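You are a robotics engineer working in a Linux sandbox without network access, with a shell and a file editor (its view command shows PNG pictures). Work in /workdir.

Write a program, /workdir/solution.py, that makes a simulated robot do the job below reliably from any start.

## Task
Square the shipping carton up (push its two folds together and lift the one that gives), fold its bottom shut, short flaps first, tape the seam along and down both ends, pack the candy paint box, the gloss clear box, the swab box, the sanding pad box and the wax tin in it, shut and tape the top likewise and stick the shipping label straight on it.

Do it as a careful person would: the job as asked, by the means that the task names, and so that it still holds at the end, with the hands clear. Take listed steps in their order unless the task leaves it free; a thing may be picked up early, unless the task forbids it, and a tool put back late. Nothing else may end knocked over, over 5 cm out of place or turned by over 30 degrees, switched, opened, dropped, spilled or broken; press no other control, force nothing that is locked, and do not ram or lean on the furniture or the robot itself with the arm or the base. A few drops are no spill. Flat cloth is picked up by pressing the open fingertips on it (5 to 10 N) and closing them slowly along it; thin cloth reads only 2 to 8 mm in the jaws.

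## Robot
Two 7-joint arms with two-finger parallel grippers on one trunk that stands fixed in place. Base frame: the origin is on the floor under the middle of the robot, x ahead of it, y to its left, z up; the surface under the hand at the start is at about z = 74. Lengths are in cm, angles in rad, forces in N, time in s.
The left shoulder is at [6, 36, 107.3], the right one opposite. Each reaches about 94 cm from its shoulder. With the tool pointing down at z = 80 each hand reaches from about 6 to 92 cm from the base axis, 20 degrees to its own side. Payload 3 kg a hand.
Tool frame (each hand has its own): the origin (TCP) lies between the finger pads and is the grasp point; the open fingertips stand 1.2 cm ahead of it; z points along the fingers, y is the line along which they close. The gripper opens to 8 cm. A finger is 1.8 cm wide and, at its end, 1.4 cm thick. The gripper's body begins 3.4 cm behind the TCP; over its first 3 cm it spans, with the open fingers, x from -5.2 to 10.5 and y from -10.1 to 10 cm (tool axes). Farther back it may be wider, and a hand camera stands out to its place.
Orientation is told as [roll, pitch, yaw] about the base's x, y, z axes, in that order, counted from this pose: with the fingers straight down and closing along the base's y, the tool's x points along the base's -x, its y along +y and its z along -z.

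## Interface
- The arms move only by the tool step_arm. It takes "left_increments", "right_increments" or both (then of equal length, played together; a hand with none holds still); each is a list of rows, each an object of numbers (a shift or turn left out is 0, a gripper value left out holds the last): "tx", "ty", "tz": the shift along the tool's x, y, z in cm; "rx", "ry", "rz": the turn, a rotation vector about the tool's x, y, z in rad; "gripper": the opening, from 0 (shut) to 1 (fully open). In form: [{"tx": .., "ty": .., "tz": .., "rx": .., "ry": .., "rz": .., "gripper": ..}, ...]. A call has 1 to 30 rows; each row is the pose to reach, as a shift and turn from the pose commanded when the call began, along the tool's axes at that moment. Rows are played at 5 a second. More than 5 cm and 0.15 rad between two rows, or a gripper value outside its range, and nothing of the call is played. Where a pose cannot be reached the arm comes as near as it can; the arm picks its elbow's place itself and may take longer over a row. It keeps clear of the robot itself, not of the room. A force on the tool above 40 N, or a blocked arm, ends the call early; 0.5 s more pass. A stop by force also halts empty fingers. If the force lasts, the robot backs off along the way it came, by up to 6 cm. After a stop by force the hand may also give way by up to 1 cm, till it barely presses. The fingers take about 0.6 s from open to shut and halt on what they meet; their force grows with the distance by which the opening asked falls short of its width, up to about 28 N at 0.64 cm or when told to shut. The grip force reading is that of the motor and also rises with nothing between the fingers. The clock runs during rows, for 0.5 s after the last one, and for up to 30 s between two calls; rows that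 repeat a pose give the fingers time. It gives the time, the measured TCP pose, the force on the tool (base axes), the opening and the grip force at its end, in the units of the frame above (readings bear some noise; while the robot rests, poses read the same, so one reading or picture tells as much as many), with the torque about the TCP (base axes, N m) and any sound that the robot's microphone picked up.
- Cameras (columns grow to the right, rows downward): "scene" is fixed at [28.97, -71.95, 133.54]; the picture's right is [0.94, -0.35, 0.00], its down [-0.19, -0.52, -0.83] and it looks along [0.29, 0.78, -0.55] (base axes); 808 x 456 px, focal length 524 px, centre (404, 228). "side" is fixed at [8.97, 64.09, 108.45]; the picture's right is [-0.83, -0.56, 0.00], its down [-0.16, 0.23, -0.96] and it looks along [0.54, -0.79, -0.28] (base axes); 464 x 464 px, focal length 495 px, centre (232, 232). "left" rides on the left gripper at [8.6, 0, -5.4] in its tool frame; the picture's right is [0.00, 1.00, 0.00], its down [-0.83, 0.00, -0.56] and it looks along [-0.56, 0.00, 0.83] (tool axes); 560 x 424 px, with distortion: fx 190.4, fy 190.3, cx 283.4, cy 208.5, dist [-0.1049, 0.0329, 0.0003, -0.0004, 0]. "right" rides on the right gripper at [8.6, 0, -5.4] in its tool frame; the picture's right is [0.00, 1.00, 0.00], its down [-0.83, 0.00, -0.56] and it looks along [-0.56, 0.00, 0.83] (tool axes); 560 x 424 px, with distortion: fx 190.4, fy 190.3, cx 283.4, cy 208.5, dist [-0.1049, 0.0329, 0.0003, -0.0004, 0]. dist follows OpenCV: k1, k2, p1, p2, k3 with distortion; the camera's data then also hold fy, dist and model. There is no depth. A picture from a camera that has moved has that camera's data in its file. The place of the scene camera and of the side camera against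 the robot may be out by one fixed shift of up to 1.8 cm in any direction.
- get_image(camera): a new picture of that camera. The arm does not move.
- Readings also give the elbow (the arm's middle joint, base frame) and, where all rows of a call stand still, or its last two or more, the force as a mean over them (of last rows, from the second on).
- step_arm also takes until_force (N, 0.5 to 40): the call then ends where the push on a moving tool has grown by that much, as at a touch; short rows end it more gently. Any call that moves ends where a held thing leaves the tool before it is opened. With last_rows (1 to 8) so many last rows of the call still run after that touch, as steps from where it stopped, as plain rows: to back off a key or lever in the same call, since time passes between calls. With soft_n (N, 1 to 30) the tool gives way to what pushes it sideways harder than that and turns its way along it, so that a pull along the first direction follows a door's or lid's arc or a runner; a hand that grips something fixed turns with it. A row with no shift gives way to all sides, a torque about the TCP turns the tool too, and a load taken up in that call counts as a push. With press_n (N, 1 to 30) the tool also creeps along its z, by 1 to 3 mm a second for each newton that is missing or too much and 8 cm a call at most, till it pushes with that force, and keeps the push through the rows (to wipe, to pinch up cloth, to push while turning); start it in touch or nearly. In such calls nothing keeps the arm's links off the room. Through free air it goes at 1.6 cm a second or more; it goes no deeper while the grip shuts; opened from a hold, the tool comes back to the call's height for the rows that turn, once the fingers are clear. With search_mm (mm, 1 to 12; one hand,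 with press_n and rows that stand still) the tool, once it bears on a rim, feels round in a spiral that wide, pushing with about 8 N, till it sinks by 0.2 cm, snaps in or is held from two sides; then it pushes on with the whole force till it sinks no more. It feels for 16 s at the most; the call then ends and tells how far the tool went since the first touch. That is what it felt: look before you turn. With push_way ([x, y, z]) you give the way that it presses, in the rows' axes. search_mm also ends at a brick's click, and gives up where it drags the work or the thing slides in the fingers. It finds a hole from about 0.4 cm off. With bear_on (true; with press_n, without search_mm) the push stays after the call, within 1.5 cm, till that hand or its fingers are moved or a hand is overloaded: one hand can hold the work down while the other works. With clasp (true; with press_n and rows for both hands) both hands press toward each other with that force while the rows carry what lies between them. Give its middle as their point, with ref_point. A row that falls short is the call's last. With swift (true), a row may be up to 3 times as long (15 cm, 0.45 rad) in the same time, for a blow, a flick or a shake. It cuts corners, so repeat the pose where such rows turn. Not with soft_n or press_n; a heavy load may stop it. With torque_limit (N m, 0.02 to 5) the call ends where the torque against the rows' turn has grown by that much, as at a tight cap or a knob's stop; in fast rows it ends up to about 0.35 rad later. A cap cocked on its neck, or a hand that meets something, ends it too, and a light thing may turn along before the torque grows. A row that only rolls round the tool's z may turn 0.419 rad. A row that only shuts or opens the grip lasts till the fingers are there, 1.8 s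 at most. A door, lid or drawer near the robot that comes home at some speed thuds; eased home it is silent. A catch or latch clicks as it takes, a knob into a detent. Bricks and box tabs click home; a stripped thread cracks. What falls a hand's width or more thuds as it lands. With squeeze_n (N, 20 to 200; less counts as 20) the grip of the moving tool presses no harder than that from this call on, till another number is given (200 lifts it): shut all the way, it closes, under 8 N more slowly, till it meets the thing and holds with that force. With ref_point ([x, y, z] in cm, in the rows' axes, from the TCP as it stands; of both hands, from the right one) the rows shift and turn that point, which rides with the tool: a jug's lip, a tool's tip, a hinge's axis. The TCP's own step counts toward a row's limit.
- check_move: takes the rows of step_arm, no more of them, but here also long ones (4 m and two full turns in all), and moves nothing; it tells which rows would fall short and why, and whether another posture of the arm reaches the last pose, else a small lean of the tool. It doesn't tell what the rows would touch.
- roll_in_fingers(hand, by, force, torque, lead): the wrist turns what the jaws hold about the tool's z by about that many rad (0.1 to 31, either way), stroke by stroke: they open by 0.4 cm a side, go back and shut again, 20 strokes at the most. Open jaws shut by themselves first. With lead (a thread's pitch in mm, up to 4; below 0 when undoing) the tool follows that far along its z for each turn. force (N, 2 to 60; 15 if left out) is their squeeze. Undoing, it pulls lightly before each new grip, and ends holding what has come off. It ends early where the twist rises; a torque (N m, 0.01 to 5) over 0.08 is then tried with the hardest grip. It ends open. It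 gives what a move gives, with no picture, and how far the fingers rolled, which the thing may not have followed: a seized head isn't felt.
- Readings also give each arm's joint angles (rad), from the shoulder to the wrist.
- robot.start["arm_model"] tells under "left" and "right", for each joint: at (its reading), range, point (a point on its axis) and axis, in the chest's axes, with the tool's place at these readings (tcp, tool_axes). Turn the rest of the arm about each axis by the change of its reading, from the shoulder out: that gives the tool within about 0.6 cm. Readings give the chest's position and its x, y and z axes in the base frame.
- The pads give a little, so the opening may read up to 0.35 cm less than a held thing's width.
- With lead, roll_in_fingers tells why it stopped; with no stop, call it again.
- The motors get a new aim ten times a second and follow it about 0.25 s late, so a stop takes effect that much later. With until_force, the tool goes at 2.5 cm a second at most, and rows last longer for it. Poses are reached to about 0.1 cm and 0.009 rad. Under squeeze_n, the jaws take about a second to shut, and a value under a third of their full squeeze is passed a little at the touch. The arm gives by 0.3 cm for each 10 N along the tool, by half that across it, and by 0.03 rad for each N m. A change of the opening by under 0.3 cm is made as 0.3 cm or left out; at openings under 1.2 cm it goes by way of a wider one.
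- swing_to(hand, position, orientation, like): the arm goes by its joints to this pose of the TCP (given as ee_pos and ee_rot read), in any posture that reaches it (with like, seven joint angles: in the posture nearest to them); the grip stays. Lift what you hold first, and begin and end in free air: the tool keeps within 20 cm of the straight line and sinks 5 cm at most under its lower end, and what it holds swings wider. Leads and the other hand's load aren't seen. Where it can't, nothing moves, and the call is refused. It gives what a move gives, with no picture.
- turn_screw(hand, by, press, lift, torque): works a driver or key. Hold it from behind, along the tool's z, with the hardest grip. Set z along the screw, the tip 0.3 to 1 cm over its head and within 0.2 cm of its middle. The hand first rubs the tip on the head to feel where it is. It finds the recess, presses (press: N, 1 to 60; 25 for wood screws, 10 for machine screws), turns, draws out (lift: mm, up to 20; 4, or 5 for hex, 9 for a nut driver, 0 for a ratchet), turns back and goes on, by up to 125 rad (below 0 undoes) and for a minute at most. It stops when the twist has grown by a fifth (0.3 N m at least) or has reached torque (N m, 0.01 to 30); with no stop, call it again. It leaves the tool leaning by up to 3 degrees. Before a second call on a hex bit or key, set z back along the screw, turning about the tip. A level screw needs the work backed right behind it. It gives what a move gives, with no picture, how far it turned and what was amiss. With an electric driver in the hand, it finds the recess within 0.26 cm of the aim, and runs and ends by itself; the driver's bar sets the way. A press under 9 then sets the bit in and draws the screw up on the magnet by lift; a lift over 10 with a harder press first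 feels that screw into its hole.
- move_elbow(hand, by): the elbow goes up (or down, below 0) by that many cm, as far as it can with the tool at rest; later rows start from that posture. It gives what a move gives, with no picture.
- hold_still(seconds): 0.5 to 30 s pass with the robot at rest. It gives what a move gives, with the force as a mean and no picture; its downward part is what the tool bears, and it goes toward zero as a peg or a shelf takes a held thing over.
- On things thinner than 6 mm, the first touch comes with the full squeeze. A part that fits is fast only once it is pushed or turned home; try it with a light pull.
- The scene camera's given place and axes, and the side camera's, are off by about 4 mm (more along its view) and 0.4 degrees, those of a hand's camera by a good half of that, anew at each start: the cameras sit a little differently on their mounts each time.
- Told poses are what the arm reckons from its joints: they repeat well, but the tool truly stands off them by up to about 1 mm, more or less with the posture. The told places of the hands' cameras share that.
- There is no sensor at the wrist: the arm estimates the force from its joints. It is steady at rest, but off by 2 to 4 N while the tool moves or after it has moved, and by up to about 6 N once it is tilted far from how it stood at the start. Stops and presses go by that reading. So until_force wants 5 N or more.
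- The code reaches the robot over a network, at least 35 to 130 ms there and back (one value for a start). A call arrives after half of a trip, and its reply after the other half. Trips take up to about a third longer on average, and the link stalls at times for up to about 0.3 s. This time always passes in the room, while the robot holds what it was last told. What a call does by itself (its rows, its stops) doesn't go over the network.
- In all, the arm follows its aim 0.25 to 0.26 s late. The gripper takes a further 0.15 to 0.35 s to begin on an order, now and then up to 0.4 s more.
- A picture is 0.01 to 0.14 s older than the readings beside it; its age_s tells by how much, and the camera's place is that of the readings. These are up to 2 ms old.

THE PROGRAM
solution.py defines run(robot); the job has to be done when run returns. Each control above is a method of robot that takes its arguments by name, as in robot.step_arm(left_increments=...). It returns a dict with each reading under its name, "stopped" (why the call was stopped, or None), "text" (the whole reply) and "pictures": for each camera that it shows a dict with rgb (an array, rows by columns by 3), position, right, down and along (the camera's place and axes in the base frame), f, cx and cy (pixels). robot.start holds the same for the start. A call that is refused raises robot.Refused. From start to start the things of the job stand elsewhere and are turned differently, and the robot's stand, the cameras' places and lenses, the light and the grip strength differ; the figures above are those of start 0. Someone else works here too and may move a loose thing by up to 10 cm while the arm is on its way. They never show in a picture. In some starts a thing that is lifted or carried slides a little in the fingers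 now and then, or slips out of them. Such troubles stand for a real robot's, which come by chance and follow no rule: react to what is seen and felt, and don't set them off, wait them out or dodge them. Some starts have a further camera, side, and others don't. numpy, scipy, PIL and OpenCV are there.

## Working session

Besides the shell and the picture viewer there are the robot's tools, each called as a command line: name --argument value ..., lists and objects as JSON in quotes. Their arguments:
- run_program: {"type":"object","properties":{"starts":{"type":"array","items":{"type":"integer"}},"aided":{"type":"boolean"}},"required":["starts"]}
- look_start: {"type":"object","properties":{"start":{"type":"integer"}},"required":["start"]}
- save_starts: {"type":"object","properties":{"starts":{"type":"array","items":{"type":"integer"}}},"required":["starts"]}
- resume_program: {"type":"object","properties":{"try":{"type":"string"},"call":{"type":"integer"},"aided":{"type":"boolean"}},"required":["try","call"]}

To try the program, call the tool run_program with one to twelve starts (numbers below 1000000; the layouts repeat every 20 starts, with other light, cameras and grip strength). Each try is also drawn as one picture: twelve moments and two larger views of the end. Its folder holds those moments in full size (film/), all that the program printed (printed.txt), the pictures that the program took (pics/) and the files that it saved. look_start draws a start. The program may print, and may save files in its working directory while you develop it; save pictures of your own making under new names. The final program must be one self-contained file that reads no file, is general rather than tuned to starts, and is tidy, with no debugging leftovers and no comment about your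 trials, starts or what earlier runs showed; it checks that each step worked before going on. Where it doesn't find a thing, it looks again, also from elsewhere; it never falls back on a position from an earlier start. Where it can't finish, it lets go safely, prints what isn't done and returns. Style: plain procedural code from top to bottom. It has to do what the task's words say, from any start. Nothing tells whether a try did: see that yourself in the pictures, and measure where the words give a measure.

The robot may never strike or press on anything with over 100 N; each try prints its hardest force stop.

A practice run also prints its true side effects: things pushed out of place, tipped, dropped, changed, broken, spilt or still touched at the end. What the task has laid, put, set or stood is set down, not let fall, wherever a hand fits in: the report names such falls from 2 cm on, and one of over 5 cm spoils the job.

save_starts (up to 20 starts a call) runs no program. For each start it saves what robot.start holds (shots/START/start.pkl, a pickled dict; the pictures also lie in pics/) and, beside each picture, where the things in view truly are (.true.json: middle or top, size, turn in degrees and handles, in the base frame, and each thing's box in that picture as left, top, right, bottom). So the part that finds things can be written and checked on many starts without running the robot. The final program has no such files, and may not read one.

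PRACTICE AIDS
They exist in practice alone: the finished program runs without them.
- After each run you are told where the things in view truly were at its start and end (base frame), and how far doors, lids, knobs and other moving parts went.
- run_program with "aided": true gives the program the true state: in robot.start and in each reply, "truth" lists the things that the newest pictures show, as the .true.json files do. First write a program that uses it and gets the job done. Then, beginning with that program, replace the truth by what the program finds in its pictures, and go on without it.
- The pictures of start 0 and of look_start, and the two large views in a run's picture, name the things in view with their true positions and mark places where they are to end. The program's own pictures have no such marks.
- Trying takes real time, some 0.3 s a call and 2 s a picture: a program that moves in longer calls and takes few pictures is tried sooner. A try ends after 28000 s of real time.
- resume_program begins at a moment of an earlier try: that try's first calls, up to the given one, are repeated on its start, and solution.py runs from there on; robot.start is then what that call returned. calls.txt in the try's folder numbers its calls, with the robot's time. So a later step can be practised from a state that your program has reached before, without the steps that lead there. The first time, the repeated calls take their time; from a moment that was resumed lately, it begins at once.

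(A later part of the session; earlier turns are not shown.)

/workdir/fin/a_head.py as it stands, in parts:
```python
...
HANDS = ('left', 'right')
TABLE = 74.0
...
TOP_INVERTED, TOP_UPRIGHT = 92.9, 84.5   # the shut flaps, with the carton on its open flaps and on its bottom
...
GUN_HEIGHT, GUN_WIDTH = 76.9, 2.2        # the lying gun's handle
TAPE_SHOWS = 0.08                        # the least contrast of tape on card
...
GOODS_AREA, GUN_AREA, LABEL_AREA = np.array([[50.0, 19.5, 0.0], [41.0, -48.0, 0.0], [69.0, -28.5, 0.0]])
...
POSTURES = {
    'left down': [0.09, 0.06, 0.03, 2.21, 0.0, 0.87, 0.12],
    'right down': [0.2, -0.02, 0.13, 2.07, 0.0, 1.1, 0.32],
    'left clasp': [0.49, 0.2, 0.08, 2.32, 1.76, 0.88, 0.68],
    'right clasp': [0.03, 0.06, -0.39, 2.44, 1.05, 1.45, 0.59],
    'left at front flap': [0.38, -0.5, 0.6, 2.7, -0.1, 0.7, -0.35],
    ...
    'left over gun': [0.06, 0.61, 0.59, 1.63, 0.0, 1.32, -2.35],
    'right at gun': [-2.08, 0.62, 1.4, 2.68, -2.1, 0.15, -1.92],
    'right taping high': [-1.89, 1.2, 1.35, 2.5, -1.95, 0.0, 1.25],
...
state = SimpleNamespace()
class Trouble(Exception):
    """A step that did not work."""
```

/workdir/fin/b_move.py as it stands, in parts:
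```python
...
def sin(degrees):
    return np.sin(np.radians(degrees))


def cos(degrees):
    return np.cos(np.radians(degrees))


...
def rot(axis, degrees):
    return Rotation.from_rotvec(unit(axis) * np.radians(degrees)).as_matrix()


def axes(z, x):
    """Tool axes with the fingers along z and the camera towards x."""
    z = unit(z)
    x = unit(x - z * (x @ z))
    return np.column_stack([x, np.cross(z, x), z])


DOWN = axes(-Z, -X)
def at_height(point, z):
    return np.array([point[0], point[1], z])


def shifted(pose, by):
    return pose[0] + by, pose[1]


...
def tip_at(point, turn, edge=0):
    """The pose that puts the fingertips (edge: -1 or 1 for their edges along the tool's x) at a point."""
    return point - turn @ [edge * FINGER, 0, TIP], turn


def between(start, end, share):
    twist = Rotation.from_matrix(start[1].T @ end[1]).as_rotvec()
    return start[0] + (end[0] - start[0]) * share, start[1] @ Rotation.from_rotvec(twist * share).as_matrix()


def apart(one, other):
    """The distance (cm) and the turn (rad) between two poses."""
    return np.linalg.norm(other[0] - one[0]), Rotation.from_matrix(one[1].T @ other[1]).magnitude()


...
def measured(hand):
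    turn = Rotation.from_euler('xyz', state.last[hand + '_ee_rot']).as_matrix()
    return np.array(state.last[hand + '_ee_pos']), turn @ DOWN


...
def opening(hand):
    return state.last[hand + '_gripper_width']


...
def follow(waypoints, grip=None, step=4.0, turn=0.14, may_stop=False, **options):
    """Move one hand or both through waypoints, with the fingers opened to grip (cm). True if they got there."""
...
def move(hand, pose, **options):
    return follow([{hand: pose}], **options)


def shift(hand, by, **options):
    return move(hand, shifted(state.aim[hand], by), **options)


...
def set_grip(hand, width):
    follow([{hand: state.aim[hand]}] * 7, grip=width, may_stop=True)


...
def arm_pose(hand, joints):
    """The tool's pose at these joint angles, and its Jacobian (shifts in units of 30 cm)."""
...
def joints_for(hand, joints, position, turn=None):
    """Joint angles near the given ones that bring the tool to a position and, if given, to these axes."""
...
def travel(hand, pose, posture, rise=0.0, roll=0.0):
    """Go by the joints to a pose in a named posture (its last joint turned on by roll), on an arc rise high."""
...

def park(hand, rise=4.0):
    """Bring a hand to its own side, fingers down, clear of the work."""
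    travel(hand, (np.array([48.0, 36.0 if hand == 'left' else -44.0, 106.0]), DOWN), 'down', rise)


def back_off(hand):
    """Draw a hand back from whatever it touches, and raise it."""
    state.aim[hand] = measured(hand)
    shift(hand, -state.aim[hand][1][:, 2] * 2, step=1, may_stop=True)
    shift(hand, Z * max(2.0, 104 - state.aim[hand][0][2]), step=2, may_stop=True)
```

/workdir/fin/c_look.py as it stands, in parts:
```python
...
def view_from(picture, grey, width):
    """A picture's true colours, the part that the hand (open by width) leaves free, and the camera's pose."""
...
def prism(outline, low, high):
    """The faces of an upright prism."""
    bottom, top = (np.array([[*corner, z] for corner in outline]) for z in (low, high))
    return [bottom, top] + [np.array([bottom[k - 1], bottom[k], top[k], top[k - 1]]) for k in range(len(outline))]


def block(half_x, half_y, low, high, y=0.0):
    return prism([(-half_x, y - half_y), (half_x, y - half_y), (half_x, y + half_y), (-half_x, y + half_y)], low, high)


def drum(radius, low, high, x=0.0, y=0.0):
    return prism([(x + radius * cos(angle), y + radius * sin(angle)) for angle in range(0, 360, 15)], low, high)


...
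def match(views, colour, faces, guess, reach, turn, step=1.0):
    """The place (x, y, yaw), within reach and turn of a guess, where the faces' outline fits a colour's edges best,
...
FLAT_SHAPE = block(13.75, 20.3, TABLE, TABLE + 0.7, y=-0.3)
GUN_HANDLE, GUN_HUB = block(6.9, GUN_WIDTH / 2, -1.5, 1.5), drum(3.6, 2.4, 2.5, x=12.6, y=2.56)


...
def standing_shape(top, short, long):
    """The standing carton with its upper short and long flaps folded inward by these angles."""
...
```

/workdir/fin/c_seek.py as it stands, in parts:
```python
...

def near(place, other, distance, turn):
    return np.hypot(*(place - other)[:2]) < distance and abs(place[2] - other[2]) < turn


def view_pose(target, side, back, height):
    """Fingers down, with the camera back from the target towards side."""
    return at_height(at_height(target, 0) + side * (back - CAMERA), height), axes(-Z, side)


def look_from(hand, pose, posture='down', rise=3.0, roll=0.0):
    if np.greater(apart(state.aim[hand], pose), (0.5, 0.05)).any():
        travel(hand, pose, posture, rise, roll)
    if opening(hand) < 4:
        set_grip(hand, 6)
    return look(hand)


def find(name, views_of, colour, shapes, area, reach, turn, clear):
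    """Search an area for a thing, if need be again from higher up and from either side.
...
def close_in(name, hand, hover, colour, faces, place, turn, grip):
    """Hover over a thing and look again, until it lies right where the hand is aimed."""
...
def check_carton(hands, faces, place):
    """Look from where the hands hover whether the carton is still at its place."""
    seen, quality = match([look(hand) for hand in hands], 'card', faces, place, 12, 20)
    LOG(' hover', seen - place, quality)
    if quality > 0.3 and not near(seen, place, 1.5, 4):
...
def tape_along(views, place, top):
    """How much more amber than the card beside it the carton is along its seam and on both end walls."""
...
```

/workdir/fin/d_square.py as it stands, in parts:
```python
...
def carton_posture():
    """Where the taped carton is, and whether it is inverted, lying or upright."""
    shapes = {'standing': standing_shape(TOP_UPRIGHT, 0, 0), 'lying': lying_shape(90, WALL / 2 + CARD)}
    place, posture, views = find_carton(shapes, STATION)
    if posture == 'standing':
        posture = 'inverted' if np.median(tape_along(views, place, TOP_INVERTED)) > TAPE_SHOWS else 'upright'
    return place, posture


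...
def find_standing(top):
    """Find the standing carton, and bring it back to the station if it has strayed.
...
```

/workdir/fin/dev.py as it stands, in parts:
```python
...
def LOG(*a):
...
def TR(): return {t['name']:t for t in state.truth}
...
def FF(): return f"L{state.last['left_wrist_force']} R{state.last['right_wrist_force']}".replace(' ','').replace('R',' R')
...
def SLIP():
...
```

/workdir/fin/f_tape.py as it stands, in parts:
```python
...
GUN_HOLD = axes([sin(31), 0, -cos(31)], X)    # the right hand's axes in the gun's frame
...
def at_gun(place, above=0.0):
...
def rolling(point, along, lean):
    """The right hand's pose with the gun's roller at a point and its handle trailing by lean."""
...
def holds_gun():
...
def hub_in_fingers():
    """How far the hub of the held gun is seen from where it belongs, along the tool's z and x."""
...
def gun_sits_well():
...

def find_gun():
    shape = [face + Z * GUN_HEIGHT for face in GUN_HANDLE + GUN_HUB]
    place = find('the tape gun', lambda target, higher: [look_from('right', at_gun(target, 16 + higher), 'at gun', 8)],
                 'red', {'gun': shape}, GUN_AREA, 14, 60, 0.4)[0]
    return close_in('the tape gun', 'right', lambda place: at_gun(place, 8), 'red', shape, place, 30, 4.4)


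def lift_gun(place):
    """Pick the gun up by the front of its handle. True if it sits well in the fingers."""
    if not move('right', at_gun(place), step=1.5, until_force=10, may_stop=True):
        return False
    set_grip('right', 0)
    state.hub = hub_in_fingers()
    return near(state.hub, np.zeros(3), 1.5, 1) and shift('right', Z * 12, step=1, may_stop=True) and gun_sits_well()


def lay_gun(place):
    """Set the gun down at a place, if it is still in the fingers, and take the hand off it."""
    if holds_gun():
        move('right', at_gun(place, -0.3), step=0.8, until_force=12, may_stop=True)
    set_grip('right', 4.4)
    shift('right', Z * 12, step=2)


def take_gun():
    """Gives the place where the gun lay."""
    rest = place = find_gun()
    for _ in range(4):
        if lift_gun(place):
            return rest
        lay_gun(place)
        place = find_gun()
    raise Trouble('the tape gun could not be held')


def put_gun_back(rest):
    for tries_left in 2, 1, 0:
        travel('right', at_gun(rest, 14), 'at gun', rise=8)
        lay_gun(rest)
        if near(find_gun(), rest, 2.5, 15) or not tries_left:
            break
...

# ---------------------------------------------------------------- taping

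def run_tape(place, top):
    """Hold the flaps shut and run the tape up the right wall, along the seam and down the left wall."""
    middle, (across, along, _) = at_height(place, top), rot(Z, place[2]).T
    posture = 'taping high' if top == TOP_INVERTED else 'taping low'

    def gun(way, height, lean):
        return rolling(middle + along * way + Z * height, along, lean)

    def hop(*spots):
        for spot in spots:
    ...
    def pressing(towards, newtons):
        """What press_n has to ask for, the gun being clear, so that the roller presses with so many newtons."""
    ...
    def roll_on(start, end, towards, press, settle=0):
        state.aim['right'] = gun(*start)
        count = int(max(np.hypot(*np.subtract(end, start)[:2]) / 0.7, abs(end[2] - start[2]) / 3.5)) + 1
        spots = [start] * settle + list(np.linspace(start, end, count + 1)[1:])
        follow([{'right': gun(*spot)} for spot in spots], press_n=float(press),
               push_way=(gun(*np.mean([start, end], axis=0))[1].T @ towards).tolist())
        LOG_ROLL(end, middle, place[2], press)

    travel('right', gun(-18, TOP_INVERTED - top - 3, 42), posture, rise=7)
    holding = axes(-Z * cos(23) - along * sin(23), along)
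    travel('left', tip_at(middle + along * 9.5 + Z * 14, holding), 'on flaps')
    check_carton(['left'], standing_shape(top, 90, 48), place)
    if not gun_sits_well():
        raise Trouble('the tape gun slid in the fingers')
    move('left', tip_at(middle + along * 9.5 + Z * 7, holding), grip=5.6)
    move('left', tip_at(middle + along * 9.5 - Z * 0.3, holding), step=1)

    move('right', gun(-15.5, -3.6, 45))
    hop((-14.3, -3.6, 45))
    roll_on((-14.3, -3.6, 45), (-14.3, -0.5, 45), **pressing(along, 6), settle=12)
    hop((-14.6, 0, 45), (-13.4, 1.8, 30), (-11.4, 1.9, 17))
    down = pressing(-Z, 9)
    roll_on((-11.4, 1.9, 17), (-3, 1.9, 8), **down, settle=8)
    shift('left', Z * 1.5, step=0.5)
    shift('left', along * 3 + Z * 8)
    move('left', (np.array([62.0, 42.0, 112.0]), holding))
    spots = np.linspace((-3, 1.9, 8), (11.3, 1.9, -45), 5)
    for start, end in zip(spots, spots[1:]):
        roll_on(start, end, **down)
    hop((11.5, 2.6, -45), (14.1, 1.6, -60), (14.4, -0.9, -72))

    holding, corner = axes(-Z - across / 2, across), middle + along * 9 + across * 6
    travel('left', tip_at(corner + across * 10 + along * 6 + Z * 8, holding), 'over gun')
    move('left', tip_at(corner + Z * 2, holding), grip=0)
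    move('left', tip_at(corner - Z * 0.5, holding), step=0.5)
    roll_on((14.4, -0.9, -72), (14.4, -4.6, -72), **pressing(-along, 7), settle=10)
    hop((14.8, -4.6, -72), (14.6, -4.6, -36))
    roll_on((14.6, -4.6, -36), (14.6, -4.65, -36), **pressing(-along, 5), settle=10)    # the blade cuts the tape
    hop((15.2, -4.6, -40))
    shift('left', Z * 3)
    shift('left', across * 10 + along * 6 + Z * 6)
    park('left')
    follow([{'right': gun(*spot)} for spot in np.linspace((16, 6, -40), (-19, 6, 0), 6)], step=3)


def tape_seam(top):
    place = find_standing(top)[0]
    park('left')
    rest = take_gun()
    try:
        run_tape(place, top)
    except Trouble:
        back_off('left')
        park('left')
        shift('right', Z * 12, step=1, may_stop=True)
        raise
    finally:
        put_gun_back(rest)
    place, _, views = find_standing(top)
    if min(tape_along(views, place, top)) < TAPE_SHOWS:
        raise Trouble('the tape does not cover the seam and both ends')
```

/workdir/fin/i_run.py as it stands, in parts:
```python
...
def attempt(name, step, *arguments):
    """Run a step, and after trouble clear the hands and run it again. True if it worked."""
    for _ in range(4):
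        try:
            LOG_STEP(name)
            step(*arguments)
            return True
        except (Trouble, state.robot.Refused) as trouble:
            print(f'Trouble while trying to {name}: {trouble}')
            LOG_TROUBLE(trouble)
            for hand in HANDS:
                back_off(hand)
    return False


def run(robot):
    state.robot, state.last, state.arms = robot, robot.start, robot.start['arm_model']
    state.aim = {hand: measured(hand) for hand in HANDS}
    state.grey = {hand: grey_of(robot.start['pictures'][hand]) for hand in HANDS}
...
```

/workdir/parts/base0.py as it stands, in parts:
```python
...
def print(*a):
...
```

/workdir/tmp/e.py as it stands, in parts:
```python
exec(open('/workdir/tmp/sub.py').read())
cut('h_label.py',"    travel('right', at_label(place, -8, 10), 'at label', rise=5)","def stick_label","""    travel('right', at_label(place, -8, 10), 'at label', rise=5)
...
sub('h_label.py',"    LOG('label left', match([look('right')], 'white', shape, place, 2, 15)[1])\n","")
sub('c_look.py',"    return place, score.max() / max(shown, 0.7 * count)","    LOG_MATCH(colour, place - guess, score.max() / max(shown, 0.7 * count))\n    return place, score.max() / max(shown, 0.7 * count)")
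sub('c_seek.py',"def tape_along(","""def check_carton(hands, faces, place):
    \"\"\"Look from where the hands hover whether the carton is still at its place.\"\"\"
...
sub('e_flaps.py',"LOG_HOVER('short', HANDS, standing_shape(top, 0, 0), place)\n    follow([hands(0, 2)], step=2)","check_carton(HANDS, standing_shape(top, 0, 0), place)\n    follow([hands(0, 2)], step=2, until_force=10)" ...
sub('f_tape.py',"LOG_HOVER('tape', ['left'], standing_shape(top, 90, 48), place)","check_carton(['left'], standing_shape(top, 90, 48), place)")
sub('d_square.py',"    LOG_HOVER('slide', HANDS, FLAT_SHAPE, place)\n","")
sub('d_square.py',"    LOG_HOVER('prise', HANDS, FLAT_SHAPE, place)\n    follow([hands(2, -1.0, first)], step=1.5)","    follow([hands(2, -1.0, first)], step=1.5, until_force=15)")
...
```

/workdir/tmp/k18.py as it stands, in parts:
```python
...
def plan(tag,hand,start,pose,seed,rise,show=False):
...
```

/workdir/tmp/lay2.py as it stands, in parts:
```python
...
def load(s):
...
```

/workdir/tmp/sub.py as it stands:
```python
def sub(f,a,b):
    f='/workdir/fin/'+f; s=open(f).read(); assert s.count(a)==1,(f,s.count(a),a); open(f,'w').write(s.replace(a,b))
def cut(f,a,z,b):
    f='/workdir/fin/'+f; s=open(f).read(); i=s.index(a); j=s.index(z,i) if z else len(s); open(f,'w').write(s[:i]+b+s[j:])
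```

View /workdir/tmp/o.png

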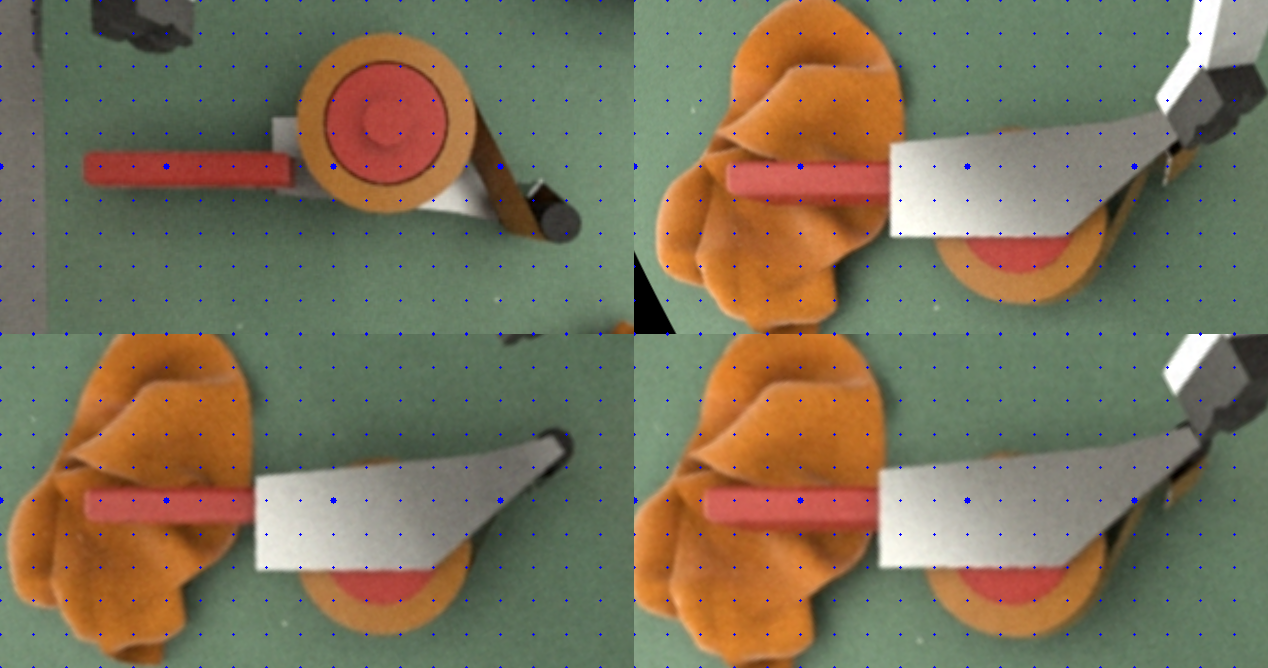

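```bash
cd /workdir && cp -r fin fin_063 && cat > tmp/e1.py <<'E'
exec(open('/workdir/tmp/sub.py').read())
# postures
sub('a_head.py',"""    'right at gun': [-2.08, 0.62, 1.4, 2.68, -2.1, 0.15, -1.92],""","""    'right elbow out': [-2.03, -0.14, 1.86, 2.5, 0.15, -0.21, -1.15],
    'right at gun': [-2.2, 0.75, 1.55, 2.72, -1.6, 0.3, -2.5],""")
sub('b_move.py','''def park(hand, rise=4.0):
    """Bring a hand to its own side, fingers down, clear of the work."""
    travel(''','''def swing_elbow():
    """Bring the right arm into the posture between those with its elbow up and those with it out to the side."""
    travel('right', arm_pose('right', np.array(POSTURES['right elbow out']))[0], 'elbow out')


def park(hand, rise=4.0):
    """Bring a hand to its own side, fingers down, clear of the work."""
    if hand == 'right' and state.last['right_joint angles'][0] < -1.6:
        swing_elbow()
    travel(''')
sub('i_run.py','''            for hand in HANDS:
                back_off(hand)
''','''        try:
            for hand in HANDS:
                back_off(hand)
            for hand in HANDS:
                park(hand)
        except Trouble as trouble:
            print(f'Trouble while clearing the hands: {trouble}')
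''')
sub('d_square.py',"np.median(tape_along(views, place, TOP_INVERTED)) > TAPE_SHOWS","min(tape_along(views, place, TOP_INVERTED)[-2:]) > TAPE_SHOWS")
sub('c_look.py','''GUN_HANDLE, GUN_HUB = block(6.9, GUN_WIDTH / 2, -1.5, 1.5), drum(3.6, 2.4, 2.5, x=12.6, y=2.56)
''','''GUN_HUB = drum(3.6, 2.4, 2.5, x=12.6, y=2.56)


def gun_shape(flipped, yaw=0):
    """The red parts of the lying tape gun. When it is flipped, its side plate hides most of the hub."""
    faces = block(6.9, GUN_WIDTH / 2, -1.5, 1.5) + GUN_HUB
    if flipped:
        rim = [(12.8 + 3.6 * cos(angle), -2.56 - 3.6 * sin(angle)) for angle in range(30, 151, 20)]
        faces = block(5.7, GUN_WIDTH / 2, -1.5, 1.5) + prism(rim, 2.4, 2.5)
    return [face @ rot(Z, yaw).T + Z * GUN_HEIGHT for face in faces]
''')
cut('f_tape.py','def find_gun():','# ---------------------------------------------------------------- taping','''def find_gun():
    """Search the right half of the bench for the gun. Gives its place, and whether it lies with its hub down."""
    shapes = {(flipped, yaw): gun_shape(flipped, yaw) for flipped in (False, True) for yaw in (-120, 0, 120)}
    place, (flipped, yaw), _ = find(
        'the tape gun', lambda target, higher: [look_from('right', view_pose(target, -X, 6, 106 + higher))],
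        'red', shapes, GUN_AREA + X * 9, 24, 60, 0.45)
    return place + Z * yaw, flipped


def over_gun(place, way, above, camera):
    """Fingers down on the gun's handle, way in front of its middle, the camera to the gun's front (1) or rear (-1)."""
    forward = rot(Z, place[2]) @ X
    return at_height(place, GUN_HEIGHT + 0.3 + above) + forward * way, axes(-Z, camera * forward)


def grip_gun_from_above(place, flipped, way, camera):
    """Gives the place where the gun was gripped."""
    travel('right', over_gun(place, way, 18, camera), 'down', roll=-half_turns(place[2] + 90 * (camera + 1)))
    place = close_in('the tape gun', 'right', lambda place: over_gun(place, way - 6 * camera, 14, camera), 'red',
                     gun_shape(flipped), place, 20, 4.4)
    move('right', over_gun(place, way, 6, camera))
    move('right', over_gun(place, way, 0, camera), step=1.5, until_force=10)
    set_grip('right', 0)
    return place


def carry_gun(place, flipped, goal):
    """Carry the lying gun low over the bench to a goal, turning it as far as the wrist allows."""
    turn = np.clip(half_turns(goal[2] - place[2]), -100, 100)
    camera = -1 if abs(half_turns(place[2] + turn / 2)) < 90 else 1
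    way = 4.2 if flipped else 5.5
    place = grip_gun_from_above(place, flipped, way, camera)
    goal = np.array([goal[0], goal[1], place[2] + turn])
    if abs(half_turns(goal[2] - place[2])) > 20 or not near(place, goal, 20, 360):
        height = 12
    else:
        height = 3
    path = [over_gun(place + (goal - place) * share, way, height, camera) for share in np.linspace(0, 1, 5)]
    if follow([{'right': pose} for pose in path], step=2, turn=0.1, until_force=15, may_stop=True):
        move('right', over_gun(goal, way, -0.2, camera), step=0.8, until_force=12, may_stop=True)
    release_gun()


def release_gun():
    set_grip('right', 4.4)
    shift('right', Z * 12, step=2)


def tip_gun_over(towards, turning):
    """Stand the hanging gun on its roller and lay it down, the hand going towards one side and turning its fingers
    down between two angles of the arc."""
    shift('right', Z * (GUN_HEIGHT + 14 - state.aim['right'][0][2]), step=0.4, until_force=6, may_stop=True)
    start = measured('right')
    radius = start[0][2] - GUN_HEIGHT - 0.5
    LOG('touch', start[0], FF())
    follow([{'right': (start[0] + (towards * sin(angle) + Z * (cos(angle) - 1)) * radius,
                       between(start, (0, DOWN), np.interp(angle, turning, (0, 1)))[1])}
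            for angle in np.linspace(0, 90, 31)[1:]], may_stop=True)
    LOG('laid', measured('right')[0], FF(), opening('right'))
    release_gun()


def flip_gun(place):
    """Take the gun that lies hub down by the end of its handle, and turn it end over end."""
    place = grip_gun_from_above(place, True, -3.6, 1)
    start = state.aim['right']
    follow([{'right': shifted(start, -X * 16 * (1 - cos(angle)) + Z * 30 * sin(angle))} for angle in range(10, 91, 10)],
           step=1.5, squeeze_n=20)
    move('right', (np.array([GUN_AREA[0] + 18, place[1], GUN_HEIGHT + 30]), rot(Y, -55) @ DOWN), step=1.5, turn=0.06)
    tip_gun_over(-X, (40, 80))
    move('right', state.aim['right'], squeeze_n=200)


def tidy_gun(rest):
    """See that the gun lies hub up at a place."""
    flipping = GUN_AREA + [14, 0, 180]
    for _ in range(9):
        place, flipped = find_gun()
        if not flipped and near(place, rest, 3, 15):
            return place
        if flipped and near(place, flipping, 3, 15):
            flip_gun(place)
        else:
            carry_gun(place, flipped, flipping if flipped else rest)
    raise Trouble('the tape gun could not be put back')


def lay_gun(place):
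    """Set the gun down at a place, if it is still in the fingers, and take the hand off it."""
    if holds_gun():
        move('right', at_gun(place, -0.3), step=0.8, until_force=12, may_stop=True)
    release_gun()


def take_gun():
    """Pick the gun up by the front of its handle, and note where it lay."""
    place, flipped = find_gun()
    if flipped or not near(place, GUN_AREA, 15, 35):
        place = tidy_gun(GUN_AREA)
    swing_elbow()
    travel('right', at_gun(place, 14), 'at gun')
    place = close_in('the tape gun', 'right', lambda place: at_gun(place, 8), 'red', gun_shape(False), place, 30, 4.4)
    state.gun_rest = place
    move('right', at_gun(place), step=1.5, until_force=10)
    set_grip('right', 0)
    state.hub = hub_in_fingers()
    if not (near(state.hub, np.zeros(3), 1.5, 1) and shift('right', Z * 12, step=1, may_stop=True) and gun_sits_well()):
        lay_gun(place)
        raise Trouble('the tape gun does not sit well in the fingers')


def put_gun_back():
    """Bring the gun back from the taping. If it hangs by the end of its handle, it is laid down from there."""
    try:
        if holds_gun() and near(hub_in_fingers(), state.hub, 2.5, 1):
            travel('right', at_gun(state.gun_rest, 14), 'at gun', rise=8)
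            lay_gun(state.gun_rest)
        elif opening('right') > 1:
            hanging = rolling(at_height(GUN_AREA + X * 3, TABLE + 15), Y, 0)
            move('right', hanging, step=2, turn=0.07)
            tip_gun_over(X, (0, 59))
    except Trouble as trouble:
        print(f'Trouble while bringing the tape gun back: {trouble}')
        if opening('right') > 1:
            raise
    park('right')
    tidy_gun(state.gun_rest)


''')
cut('f_tape.py','''    travel('right', gun(-18, TOP_INVERTED''','''    move('right', gun(-15.5''','''    travel('right', gun(-18, TOP_INVERTED - top - 3, 42), posture, rise=7)
    if not gun_sits_well():
        raise Trouble('the tape gun slid in the fingers')
''')
sub('f_tape.py','''def run_tape(place, top):
    """Hold the flaps shut and run the tape up''','''def hold_flaps(place, top):
    """Hold both long flaps shut at their left end."""
    along = rot(Z, place[2]) @ Y
    spot, holding = at_height(place, top) + along * 9.5, axes(-Z * cos(23) - along * sin(23), along)
    travel('left', tip_at(spot + Z * 14, holding), 'on flaps')
    check_carton(['left'], standing_shape(top, 90, 48), place)
    move('left', tip_at(spot + Z * 7, holding), grip=5.6)
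    move('left', tip_at(spot - Z * 0.4, holding), step=1)
    LOG('held', FF())


def run_tape(place, top):
    """Run the tape up''')
sub('f_tape.py',"**pressing(along, 6)","**pressing(along, 10)")
sub('f_tape.py',"pressing(-Z, 9)","pressing(-Z, 14)")
sub('f_tape.py',"pressing(-along, 7)","pressing(-along, 10)")
sub('f_tape.py',"pressing(-along, 5)","pressing(-along, 7)")
sub('f_tape.py',"move('left', (np.array([62.0, 42.0, 112.0]), holding))","move('left', (np.array([62.0, 42.0, 112.0]), state.aim['left'][1]))")
cut('f_tape.py','''    park('left')
    rest = take_gun()''','''    place, _, views = find_standing(top)''','''    park('right')
    hold_flaps(place, top)
    take_gun()
    try:
        run_tape(place, top)
    except Trouble:
        back_off('left')
        park('left')
        shift('right', Z * 12, step=1, may_stop=True)
        raise
    finally:
        put_gun_back()
''')
sub('c_seek.py','''def near(place, other, distance, turn):
    return np.hypot(*(place - other)[:2]) < distance and abs(place[2] - other[2]) < turn''','''def half_turns(degrees):
    """The same angle between -180 and 180."""
    return (degrees + 180) % 360 - 180


def near(place, other, distance, turn):
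    return np.hypot(*(place - other)[:2]) < distance and abs(half_turns(place[2] - other[2])) < turn''')
E
grep -l "def near" fin/*.py; python3 tmp/e1.py; grep -n "roll" fin/b_move.py fin/c_seek.py fin/g_pack.py
```

```text
fin/c_seek.py
fin/b_move.py:204:def travel(hand, pose, posture, rise=0.0, roll=0.0):
fin/b_move.py:205:    """Go by the joints to a pose in a named posture (its last joint turned on by roll), on an arc rise high."""
fin/b_move.py:207:    end = joints_for(hand, np.array(POSTURES[f'{hand} {posture}']) + np.radians(roll) * np.eye(7)[6], *pose)
fin/c_seek.py:17:def look_from(hand, pose, posture='down', rise=3.0, roll=0.0):
fin/c_seek.py:19:        travel(hand, pose, posture, rise, roll)
fin/c_seek.py:54:        return [look_from(hand, view_pose(target, rot(Z, area[2]) @ unit([-0.6, side, 0]), 22, 113 + higher), roll=-50)
fin/g_pack.py:44:    travel('left', taking(place, 20), 'down', roll=place[2] + 90 * (side - 1))
```

```bash
cd /workdir && cat > tmp/e2.py <<'E'
exec(open('/workdir/tmp/sub.py').read())
sub('f_tape.py',"over_gun(place, way - 6 * camera, 14, camera)","over_gun(place, 5 - 2.6 * camera, 14, camera)")
sub('f_tape.py',"GUN_HEIGHT + 0.3 + above) + forward * way","GUN_HEIGHT + 0.5 + above) + forward * way")
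cut('f_tape.py','def carry_gun(','def release_gun','''def carry_gun(place, flipped, goal):
    """Carry the lying gun low over the bench to a goal, turning it about its middle as far as the wrist allows."""
    turn = np.clip(half_turns(goal[2] - place[2]), -100, 100)
    camera, way = -1 if abs(half_turns(place[2] + turn / 2)) < 90 else 1, 3.9 if flipped else 5.5
    place = grip_gun_from_above(place, flipped, way, camera)
    middle = at_height(goal, 0) + rot(Z, goal[2]) @ X * 9
    stops = [place] + [middle - rot(Z, yaw) @ X * 9 + Z * yaw for yaw in (place[2], place[2] + turn)]
    if follow([{'right': over_gun(stop, way, 10, camera)} for stop in stops], step=2, turn=0.1, may_stop=True):
        move('right', over_gun(stops[-1], way, -0.2, camera), step=0.8, until_force=12, may_stop=True)
    release_gun()


''')
cut('f_tape.py','def flip_gun(','def tidy_gun','''def flip_gun(place):
    """Lift the gun that lies hub down by the end of its handle, so that it hangs, and lay it down the other way."""
    place = grip_gun_from_above(place, True, -3.6, 1)
    move('right', state.aim['right'], grip=0, squeeze_n=20)
    for x, tilt in (place[0] - 8, 20), (GUN_AREA[0] + 21, -55):
        move('right', (np.array([x, place[1], GUN_HEIGHT + 30]), rot(Y, tilt) @ DOWN), step=1.5, turn=0.06)
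        LOG('flip', SLIP(), TR().get('red tape gun', {}).get('tilt'), opening('right'))
    tip_gun_over(-X, (40, 80))


''')
sub('f_tape.py','''    set_grip('right', 4.4)
    shift('right', Z * 12, step=2)


def tip''','''    set_grip('right', 4.4)
    shift('right', Z * 12, step=2, squeeze_n=200)


def tip''')
sub('f_tape.py',"at_height(GUN_AREA + X * 3, TABLE + 15)","at_height(GUN_AREA + [3, 3, 0], TABLE + 15)")
E
python3 tmp/e2.py; cat > tmp/k20.py <<'E'
__name__='x'
exec(open('/workdir/tmp/k18.py').read().split('for W in')[0])
def cart(tag,q,poses,verbose=False):
    now=arm_pose('right',q)[0]; worst=(9,0,0)
    for k,p in enumerate(poses):
        n=int(max(apart(now,p)[0]/2,apart(now,p)[1]/.1))+1
        for s in np.arange(1,n+1)/n:
            q,e=dls('right',*between(now,p,s),q); m=np.minimum(q-lo,hi-q); mm=m.min()-10*e*(e>1e-3)
            if mm<worst[0]: worst=(round(mm,2),m.argmin()+1,k)
        now=p
        if verbose: print('  ',p[0].round(0),q.round(2))
    print(tag,worst,q.round(2)); return q
def arc(start,towards,turning):
    r=start[0][2]-GUN_HEIGHT-.5
    return [(start[0] + (towards * sin(a) + Z * (cos(a) - 1)) * r, between(start, (0, DOWN), np.interp(a, turning, (0, 1)))[1]) for a in np.linspace(0,90,7)[1:]]
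place=np.array([51,-10,10.]); middle,(across,along,_)=at_height(place,92.9),rot(Z,10).T
gun=lambda way,height,lean: rolling(middle + along * way + Z * height, along, lean)
W=np.array(POSTURES['right elbow out']); WP=arm_pose('right',W)[0]
for post in ('high','low'):
  q=joints_for('right',POSTURES['right taping '+post],*gun(-18,-3,42))
  plan('tape>W','right',q,WP,W,0,post=='high')
  h=rolling(at_height(GUN_AREA+[3,3,0],TABLE+15),Y,0); t=shifted(h,-Z*4)
  A=arc(t,X,(0,59))
  q=cart('hang',q,[h,t]+A+[shifted(A[-1],Z*12)],post=='high')
  plan('laid>W','right',q,WP,W,0)
pl=GUN_AREA+[14,0,180]
q=joints_for('right',POSTURES['right down'],*over_gun(pl,-3.6,0,1))
P=[(np.array([x, pl[1], GUN_HEIGHT + 30]), rot(Y, tilt) @ DOWN) for x,tilt in ((pl[0]-8,20),(62,-55))]
t=shifted(P[-1],-Z*4)
cart('flip',q,P+[t]+arc(t,-X,(40,80)),True)
# search offline
import time
def LOG_MATCH(*a): pass
shapes = {(flipped, yaw): gun_shape(flipped, yaw) for flipped in (False, True) for yaw in (-120, 0, 120)}
for n in (23,55,56,57,58):
    d=pickle.load(open(glob.glob(f'runs/063_start1/v{n:03d}*')[0],'rb')); v=view_from(d['pic'],d['grey'],d['width']); t=time.time()
    fits={k:match([v],'red',f,GUN_AREA+X*9,24,60) for k,f in shapes.items()}; b=max(fits,key=lambda k:fits[k][1])
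    print(n,b,fits[b][0]+Z*b[1],[round(float(q),2) for _,q in fits.values()],round(time.time()-t,1))
E
python3 tmp/k20.py
```

```text
tape>W         3 stray 0.9 step 0.78 [-2.03 -0.14  1.86  2.5   0.15 -0.21 -1.15]
   [-1.87  1.11  1.32  2.46 -1.86 -0.13  1.2 ] [ 56. -43. 101.] z [ 0.8  0.5 -0.4]
   [-1.88  0.67  1.44  2.53 -1.19 -0.1   0.41] [ 59. -44. 102.] z [ 0.7  0.3 -0.6]
   [-1.94  0.21  1.64  2.54 -0.51 -0.11 -0.37] [ 61. -46. 103.] z [ 0.7  0.  -0.7]
   [-2.03 -0.14  1.86  2.5   0.15 -0.21 -1.15] [ 64. -48. 104.] z [ 0.7 -0.2 -0.7]
   [ 43. -48. 107.] [-2.78  0.9   2.    2.84 -2.03  0.04  1.09]
   [ 43. -48. 103.] [-2.64  1.03  1.8   2.85 -2.26  0.18  1.15]
   [ 50. -48. 103.] [-2.52  0.52  1.93  2.7  -1.53  0.02  0.81]
   [ 56. -48. 100.] [-2.07  0.52  1.71  2.53 -1.    0.35  0.42]
   [ 62. -48.  96.] [-1.55  0.56  1.33  2.25 -0.82  0.66  0.32]
   [ 66. -48.  90.] [-1.17  0.74  1.07  1.94 -0.8   0.97  0.29]
   [ 68. -48.  84.] [-1.03  0.88  0.94  1.82 -0.89  0.93  0.33]
   [ 69. -48.  77.] [-0.94  1.01  0.84  1.75 -0.97  0.86  0.36]
   [ 69. -48.  89.] [-1.06  0.82  1.01  1.79 -0.82  1.01  0.29]
hang (np.float64(0.08), np.int64(1), 0) [-1.06  0.82  1.01  1.79 -0.82  1.01  0.29]
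laid>W         11 stray 5.5 step 0.73 [-2.03 -0.14  1.86  2.5   0.15 -0.21 -1.15]
tape>W         4 stray 0.7 step 0.69 [-2.03 -0.14  1.86  2.5   0.15 -0.21 -1.15]
hang (np.float64(-19.54), np.int64(6), 8) [-2.72 -1.6   0.94  0.65 -1.62 -0.58  2.08]
laid>W         11 stray 3.2 step 0.52 [-2.03 -0.14  1.86  2.5   0.15 -0.21 -1.15]
   [ 47. -48. 107.] [-0.09 -0.15 -0.15  2.2  -0.1   1.43 -0.2 ]
   [ 62. -48. 107.] [ 1.43 -0.59 -1.37  2.45  1.02 -0.46 -1.43]
   [ 62. -48. 103.] [ 1.55 -0.73 -1.51  2.49  0.85 -0.58 -1.37]
   [ 55. -48. 102.] [ 1.29 -0.73 -1.36  2.73  0.71 -0.58 -1.23]
   [ 49. -48.  99.] [ 1.08 -0.73 -1.32  2.95  0.47 -0.58 -1.06]
   [ 44. -48.  95.] [ 0.93 -0.68 -1.28  3.04  0.45 -0.58 -1.04]
   [ 40. -48.  90.] [ 0.59 -0.35 -0.83  3.04  0.82 -0.18 -1.11]
   [ 37. -48.  84.] [-0.28 -0.06 -0.02  2.98  0.32  0.11 -0.62]
   [ 36. -48.  77.] [-0.26  0.22 -0.03  2.89  0.31  0.03 -0.6 ]
flip (np.float64(-0.69), np.int64(6), 4) [-0.26  0.22 -0.03  2.89  0.31  0.03 -0.6 ]
23 (False, 0) [ 41.62 -45.91  -0.98] [0.48, 0.74, 0.45, 0.54, 0.43, 0.54] 9.7
55 (True, 120) [ 63.59 -65.31 150.92] [0.16, 0.17, 0.23, 0.22, 0.26, 0.57] 8.3
56 (True, 120) [ 63.62 -65.34 151.03] [0.15, 0.15, 0.21, 0.17, 0.23, 0.53] 10.2
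57 (True, 120) [ 63.62 -65.28 151.14] [0.13, 0.15, 0.23, 0.14, 0.31, 0.51] 11.6
58 (True, 120) [ 63.59 -65.34 151.46] [0.18, 0.18, 0.19, 0.15, 0.33, 0.55] 12.4
```

```bash
cd /workdir && cat > tmp/k21.py <<'E'
__name__='x'
exec(open('/workdir/tmp/k20.py').read().split('for post in')[0])
def arc(start,towards,turning,end):
    r=start[0][2]-GUN_HEIGHT-.5
    return [(start[0] + (towards * sin(a) + Z * (cos(a) - 1)) * r, between(start, (0, end), np.interp(a, turning, (0, 1)))[1]) for a in np.linspace(0,90,7)[1:]]
C=np.array([50,-48,0.])
for phi in (-90,-60,30,45,60,90):
    F=rot(Z,phi); d=F@X
    # flip
    pl=C+d*9+Z*(phi+180)
    q=joints_for('right',np.array(POSTURES['right down'])-np.radians(phi)*np.eye(7)[6],*over_gun(pl,-3.6,0,1))
    P=[(at_height(C+d*w,GUN_HEIGHT+30),F@rot(Y,t)@DOWN) for w,t in ((2,20),(13,-55))]; t=shifted(P[-1],-Z*4)
    cart(f'flip {phi}',q,P+[t]+arc(t,-d,(40,80),F@DOWN))
    for post,g in (('high',gun(-18,-3,42)),('low',gun(-18,-3,42)),('high',gun(-19,6,0)),('low',gun(-19,-2.4,0))):
        if phi<0: continue
        q=joints_for('right',POSTURES['right taping '+post],*g)
        h=(at_height(C-d*13,GUN_HEIGHT+30),F@rot(Y,-59)@DOWN); t=shifted(h,-Z*4)
        cart(f'   slid {phi} {post}',q,[h,t]+arc(t,d,(0,59),F@DOWN))
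E
python3 tmp/k21.py | sed 's/np.float64//;s/np.int64//'
```

```text
flip -90 ((-2.87), (7), 5) [-0.57  0.43  0.46  2.52 -0.68  0.29  2.08]
flip -60 ((-1.66), (7), 5) [-0.39  0.3   0.23  2.73 -0.52  0.14  1.4 ]
flip 30 ((0.24), (4), 7) [-0.    0.32 -0.35  2.71  0.69  0.17 -1.53]
   slid 30 high ((-4.57), (6), 5) [ 0.21  1.01 -0.53  1.41 -2.57 -0.58  2.08]
   slid 30 low ((-4.57), (6), 5) [ 0.21  1.01 -0.53  1.41 -2.57 -0.58  2.08]
   slid 30 high ((0.01), (2), 0) [-1.21  1.1   1.1   2.08 -1.32  0.96  0.15]
   slid 30 low ((-4.57), (6), 5) [ 0.21  1.01 -0.53  1.41 -2.57 -0.58  2.08]
flip 45 ((0.35), (4), 7) [ 0.09  0.39 -0.47  2.61  0.76  0.25 -1.88]
   slid 45 high ((-3.91), (5), 0) [ 0.1   0.9  -0.25  1.52 -2.86 -0.58  2.08]
   slid 45 low ((-3.91), (5), 0) [ 0.1   0.9  -0.25  1.52 -2.86 -0.58  2.08]
   slid 45 high ((-0.01), (2), 0) [-1.21  1.08  1.11  2.15 -1.34  0.95 -0.04]
   slid 45 low ((-3.91), (5), 0) [ 0.1   0.9  -0.25  1.52 -2.86 -0.58  2.08]
flip 60 ((0.48), (4), 7) [ 0.18  0.47 -0.58  2.5   0.82  0.34 -2.19]
   slid 60 high ((-7.6), (5), 0) [ 0.13  0.83 -0.23  1.66 -2.86 -0.58  1.85]
   slid 60 low ((-7.6), (5), 0) [ 0.13  0.83 -0.23  1.66 -2.86 -0.58  1.85]
   slid 60 high ((0.0), (2), 0) [-1.27  1.11  1.16  2.24 -1.42  0.98 -0.22]
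   slid 60 low ((-7.59), (5), 0) [ 0.13  0.83 -0.23  1.66 -2.86 -0.58  1.85]
flip 90 ((0.44), (4), 0) [ 0.26  0.62 -0.67  2.29  0.85  0.49 -2.67]
   slid 90 high ((-18.48), (5), 0) [ 0.19  0.68 -0.25  1.95 -2.83 -0.55  1.3 ]
   slid 90 low ((-18.48), (5), 0) [ 0.19  0.68 -0.25  1.95 -2.83 -0.55  1.3 ]
   slid 90 high ((0.01), (2), 0) [-1.48  1.36  1.29  2.43 -1.65  1.23 -0.64]
   slid 90 low ((-18.37), (5), 1) [ 0.19  0.68 -0.25  1.95 -2.83 -0.55  1.3 ]
```

```bash
cd /workdir && cat > tmp/k22.py <<'E'
__name__='x'
exec(open('/workdir/tmp/k21.py').read().split('for phi in')[0])
for phi in (0,20,45,60):
  F=rot(Z,phi); d=F@X
  for tilt in (59,45):
    h=(at_height(C-d*10,GUN_HEIGHT+30),F@rot(Y,-tilt)@DOWN); t=shifted(h,-Z*4)
    for seed in ([-2.2,0.7,1.8,2.6,-1.3,0.3,0.6],[-1.8,1.3,1.8,2.6,-1.6,0.8,.4]):
        q=joints_for('right',seed,*h)
        tl=[]
        for post,g in (('high',gun(-18,-3,42)),('low',gun(-19,-2.4,0))):
            s=joints_for('right',POSTURES['right taping '+post],*g)
            tl.append(max(np.degrees(np.arccos(-(arm_pose('right',s+(q-s)*k)[0][1]@GUN_HOLD.T)[2,0])) for k in np.linspace(.2,1,5)))
        cart(f'{phi} {tilt} {q.round(2)} {np.round(tl)}',q,[h,t]+arc(t,d,(0,tilt),F@DOWN))
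E
python3 tmp/k22.py | sed 's/np.float64//;s/np.int64//'
```

```text
0 59 [-2.78  1.28  1.86  2.96 -1.76  0.33  0.58] [36.  2.] ((0.0), (4), 0) [-1.18  1.16  1.08  1.87 -1.27  1.01  0.5 ]
0 59 [-2.78  1.52  1.77  2.96 -1.78  0.56  0.49] [36.  2.] ((-0.24), (4), 1) [-1.25  1.3   1.2   1.87 -1.4   1.14  0.53]
0 45 [-2.77  1.38  2.04  2.96 -1.36  0.69  0.39] [36. 13.] ((0.01), (4), 1) [-1.15  1.11  1.04  1.88 -1.21  0.96  0.48]
0 45 [-2.68  1.58  1.97  2.96 -1.48  0.9   0.43] [36. 13.] ((0.01), (4), 1) [-1.25  1.3   1.2   1.87 -1.4   1.14  0.53]
20 59 [-2.78  1.47  1.73  2.95 -1.08  0.5  -0.37] [34.  8.] ((0.07), (4), 1) [-1.05  1.01  0.97  1.95 -1.14  0.87  0.21]
20 59 [-2.75  1.65  1.68  2.93 -1.25  0.66 -0.27] [35.  7.] ((0.08), (2), 0) [-1.18  1.22  1.15  1.94 -1.35  1.07  0.28]
20 45 [-2.73  1.39  1.92  2.88 -1.    0.72 -0.27] [33. 16.] ((0.12), (4), 1) [-1.04  0.99  0.95  1.95 -1.12  0.85  0.21]
20 45 [-2.64  1.63  1.87  2.86 -1.2   0.93 -0.15] [34. 15.] ((0.1), (2), 0) [-1.19  1.24  1.16  1.93 -1.37  1.09  0.28]
45 59 [-2.52  1.65  1.73  2.63 -0.74  0.94 -0.87] [31. 15.] ((0.08), (2), 1) [-1.08  1.02  1.04  2.09 -1.25  0.89 -0.05]
45 59 [-2.52  1.65  1.73  2.63 -0.74  0.94 -0.87] [31. 15.] ((0.08), (2), 1) [-1.08  1.02  1.04  2.09 -1.25  0.89 -0.05]
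45 45 [-2.47  1.51  1.84  2.59 -0.79  1.05 -0.76] [29. 21.] ((0.22), (2), 1) [-1.09  1.03  1.05  2.09 -1.26  0.89 -0.04]
45 45 [-2.43  1.65  1.85  2.58 -0.91  1.15 -0.68] [30. 21.] ((0.07), (2), 1) [-1.17  1.19  1.16  2.08 -1.4   1.04 -0.01]
60 59 [-2.33  1.65  1.76  2.4  -0.61  1.18 -1.08] [29. 20.] ((0.07), (2), 1) [-1.13  1.03  1.1   2.19 -1.33  0.9  -0.21]
60 59 [-2.33  1.65  1.76  2.4  -0.61  1.18 -1.08] [29. 20.] ((0.07), (2), 1) [-1.13  1.03  1.1   2.19 -1.33  0.9  -0.21]
60 45 [-2.29  1.52  1.83  2.39 -0.7   1.25 -1.  ] [27. 26.] ((0.19), (2), 1) [-1.15  1.05  1.11  2.19 -1.35  0.93 -0.2 ]
60 45 [-2.26  1.65  1.85  2.37 -0.8   1.33 -0.92] [27. 24.] ((0.06), (2), 1) [-1.22  1.21  1.2   2.18 -1.46  1.07 -0.18]
```

```bash
cd /workdir && python3 - <<'E'
import glob,json,pickle,collections
seen=collections.defaultdict(dict)
for s in range(20):
    for f in glob.glob(f'shots/{s}/pics/*.true.json'):
        t=json.load(open(f))
        for x in (t if isinstance(t,list) else t.get('things',t)):
            if any(k in x['name'] for k in ('carton','box','tin','board','shipping label')): continue
            seen[s][x['name']]=[round(v) for v in x['centre'][:2]]+([round(x['yaw'])] if 'yaw' in x else [])
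for s in range(20): print(s,str(seen[s]).replace(', ',',').replace("'",''))
for r in ('063_start0','063_start2','063_start4','059_start3'):
    S={}
    for f in glob.glob(f'runs/{r}/v*.pkl'):
        for x in pickle.load(open(f,'rb'))['truth'] or []:
            if not any(k in x['name'] for k in ('carton','box','tin','board','label','gun')): S[x['name']]=(x['centre'],x.get('size') or x.get('corners'))
    print(r,S)
E
./pk.py 0 0 560 424 0.6 063_start0:23 063_start2:23 063_start4:23 059_start3:23
```

```text
0 {label feeder: [71,-30,-95]}
1 {label feeder: [74,-28,-104],red tape gun: [50,-44,-1]}
2 {}
3 {}
4 {red tape gun: [49,-45,6],label feeder: [72,-27,-96]}
5 {label feeder: [72,-29,-98]}
6 {label feeder: [71,-29,-102]}
7 {label feeder: [71,-29,-75],red tape gun: [51,-48,-2]}
8 {red tape gun: [50,-45,11],label feeder: [74,-27,-78]}
9 {label feeder: [72,-28,-103],red tape gun: [50,-45,4]}
10 {label feeder: [70,-28,-95],red tape gun: [51,-46,-6]}
11 {label feeder: [71,-28,-104]}
12 {label feeder: [71,-28,-83],red tape gun: [50,-46,4]}
13 {}
14 {label feeder: [72,-28,-90]}
15 {label feeder: [72,-28,-90],red tape gun: [51,-46,5]}
16 {}
17 {}
18 {label feeder: [72,-28,-90],red tape gun: [51,-46,5]}
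19 {label feeder: [72,-28,-90],red tape gun: [51,-46,5]}
063_start0 {'polishing cloth': ([68.8, -67.4, 75.7], [[57.1, -73.6, 74.8], [61.4, -80.5, 74.1], [76.2, -69.2, 74.1], [72.1, -57.2, 74.1]])}
063_start2 {'polishing cloth': ([68.8, -67.4, 75.7], [[57.0, -73.6, 74.8], [61.4, -80.6, 74.1], [76.2, -69.2, 74.1], [72.0, -57.3, 74.1]])}
063_start4 {'polishing cloth': ([68.8, -67.4, 75.7], [[57.1, -73.6, 74.8], [61.4, -80.5, 74.1], [76.2, -69.2, 74.1], [72.1, -57.2, 74.1]])}
059_start3 {'polishing cloth': ([68.8, -67.4, 75.7], [[57.0, -73.6, 74.8], [61.4, -80.6, 74.1], [76.2, -69.2, 74.1], [72.0, -57.3, 74.1]])}
```

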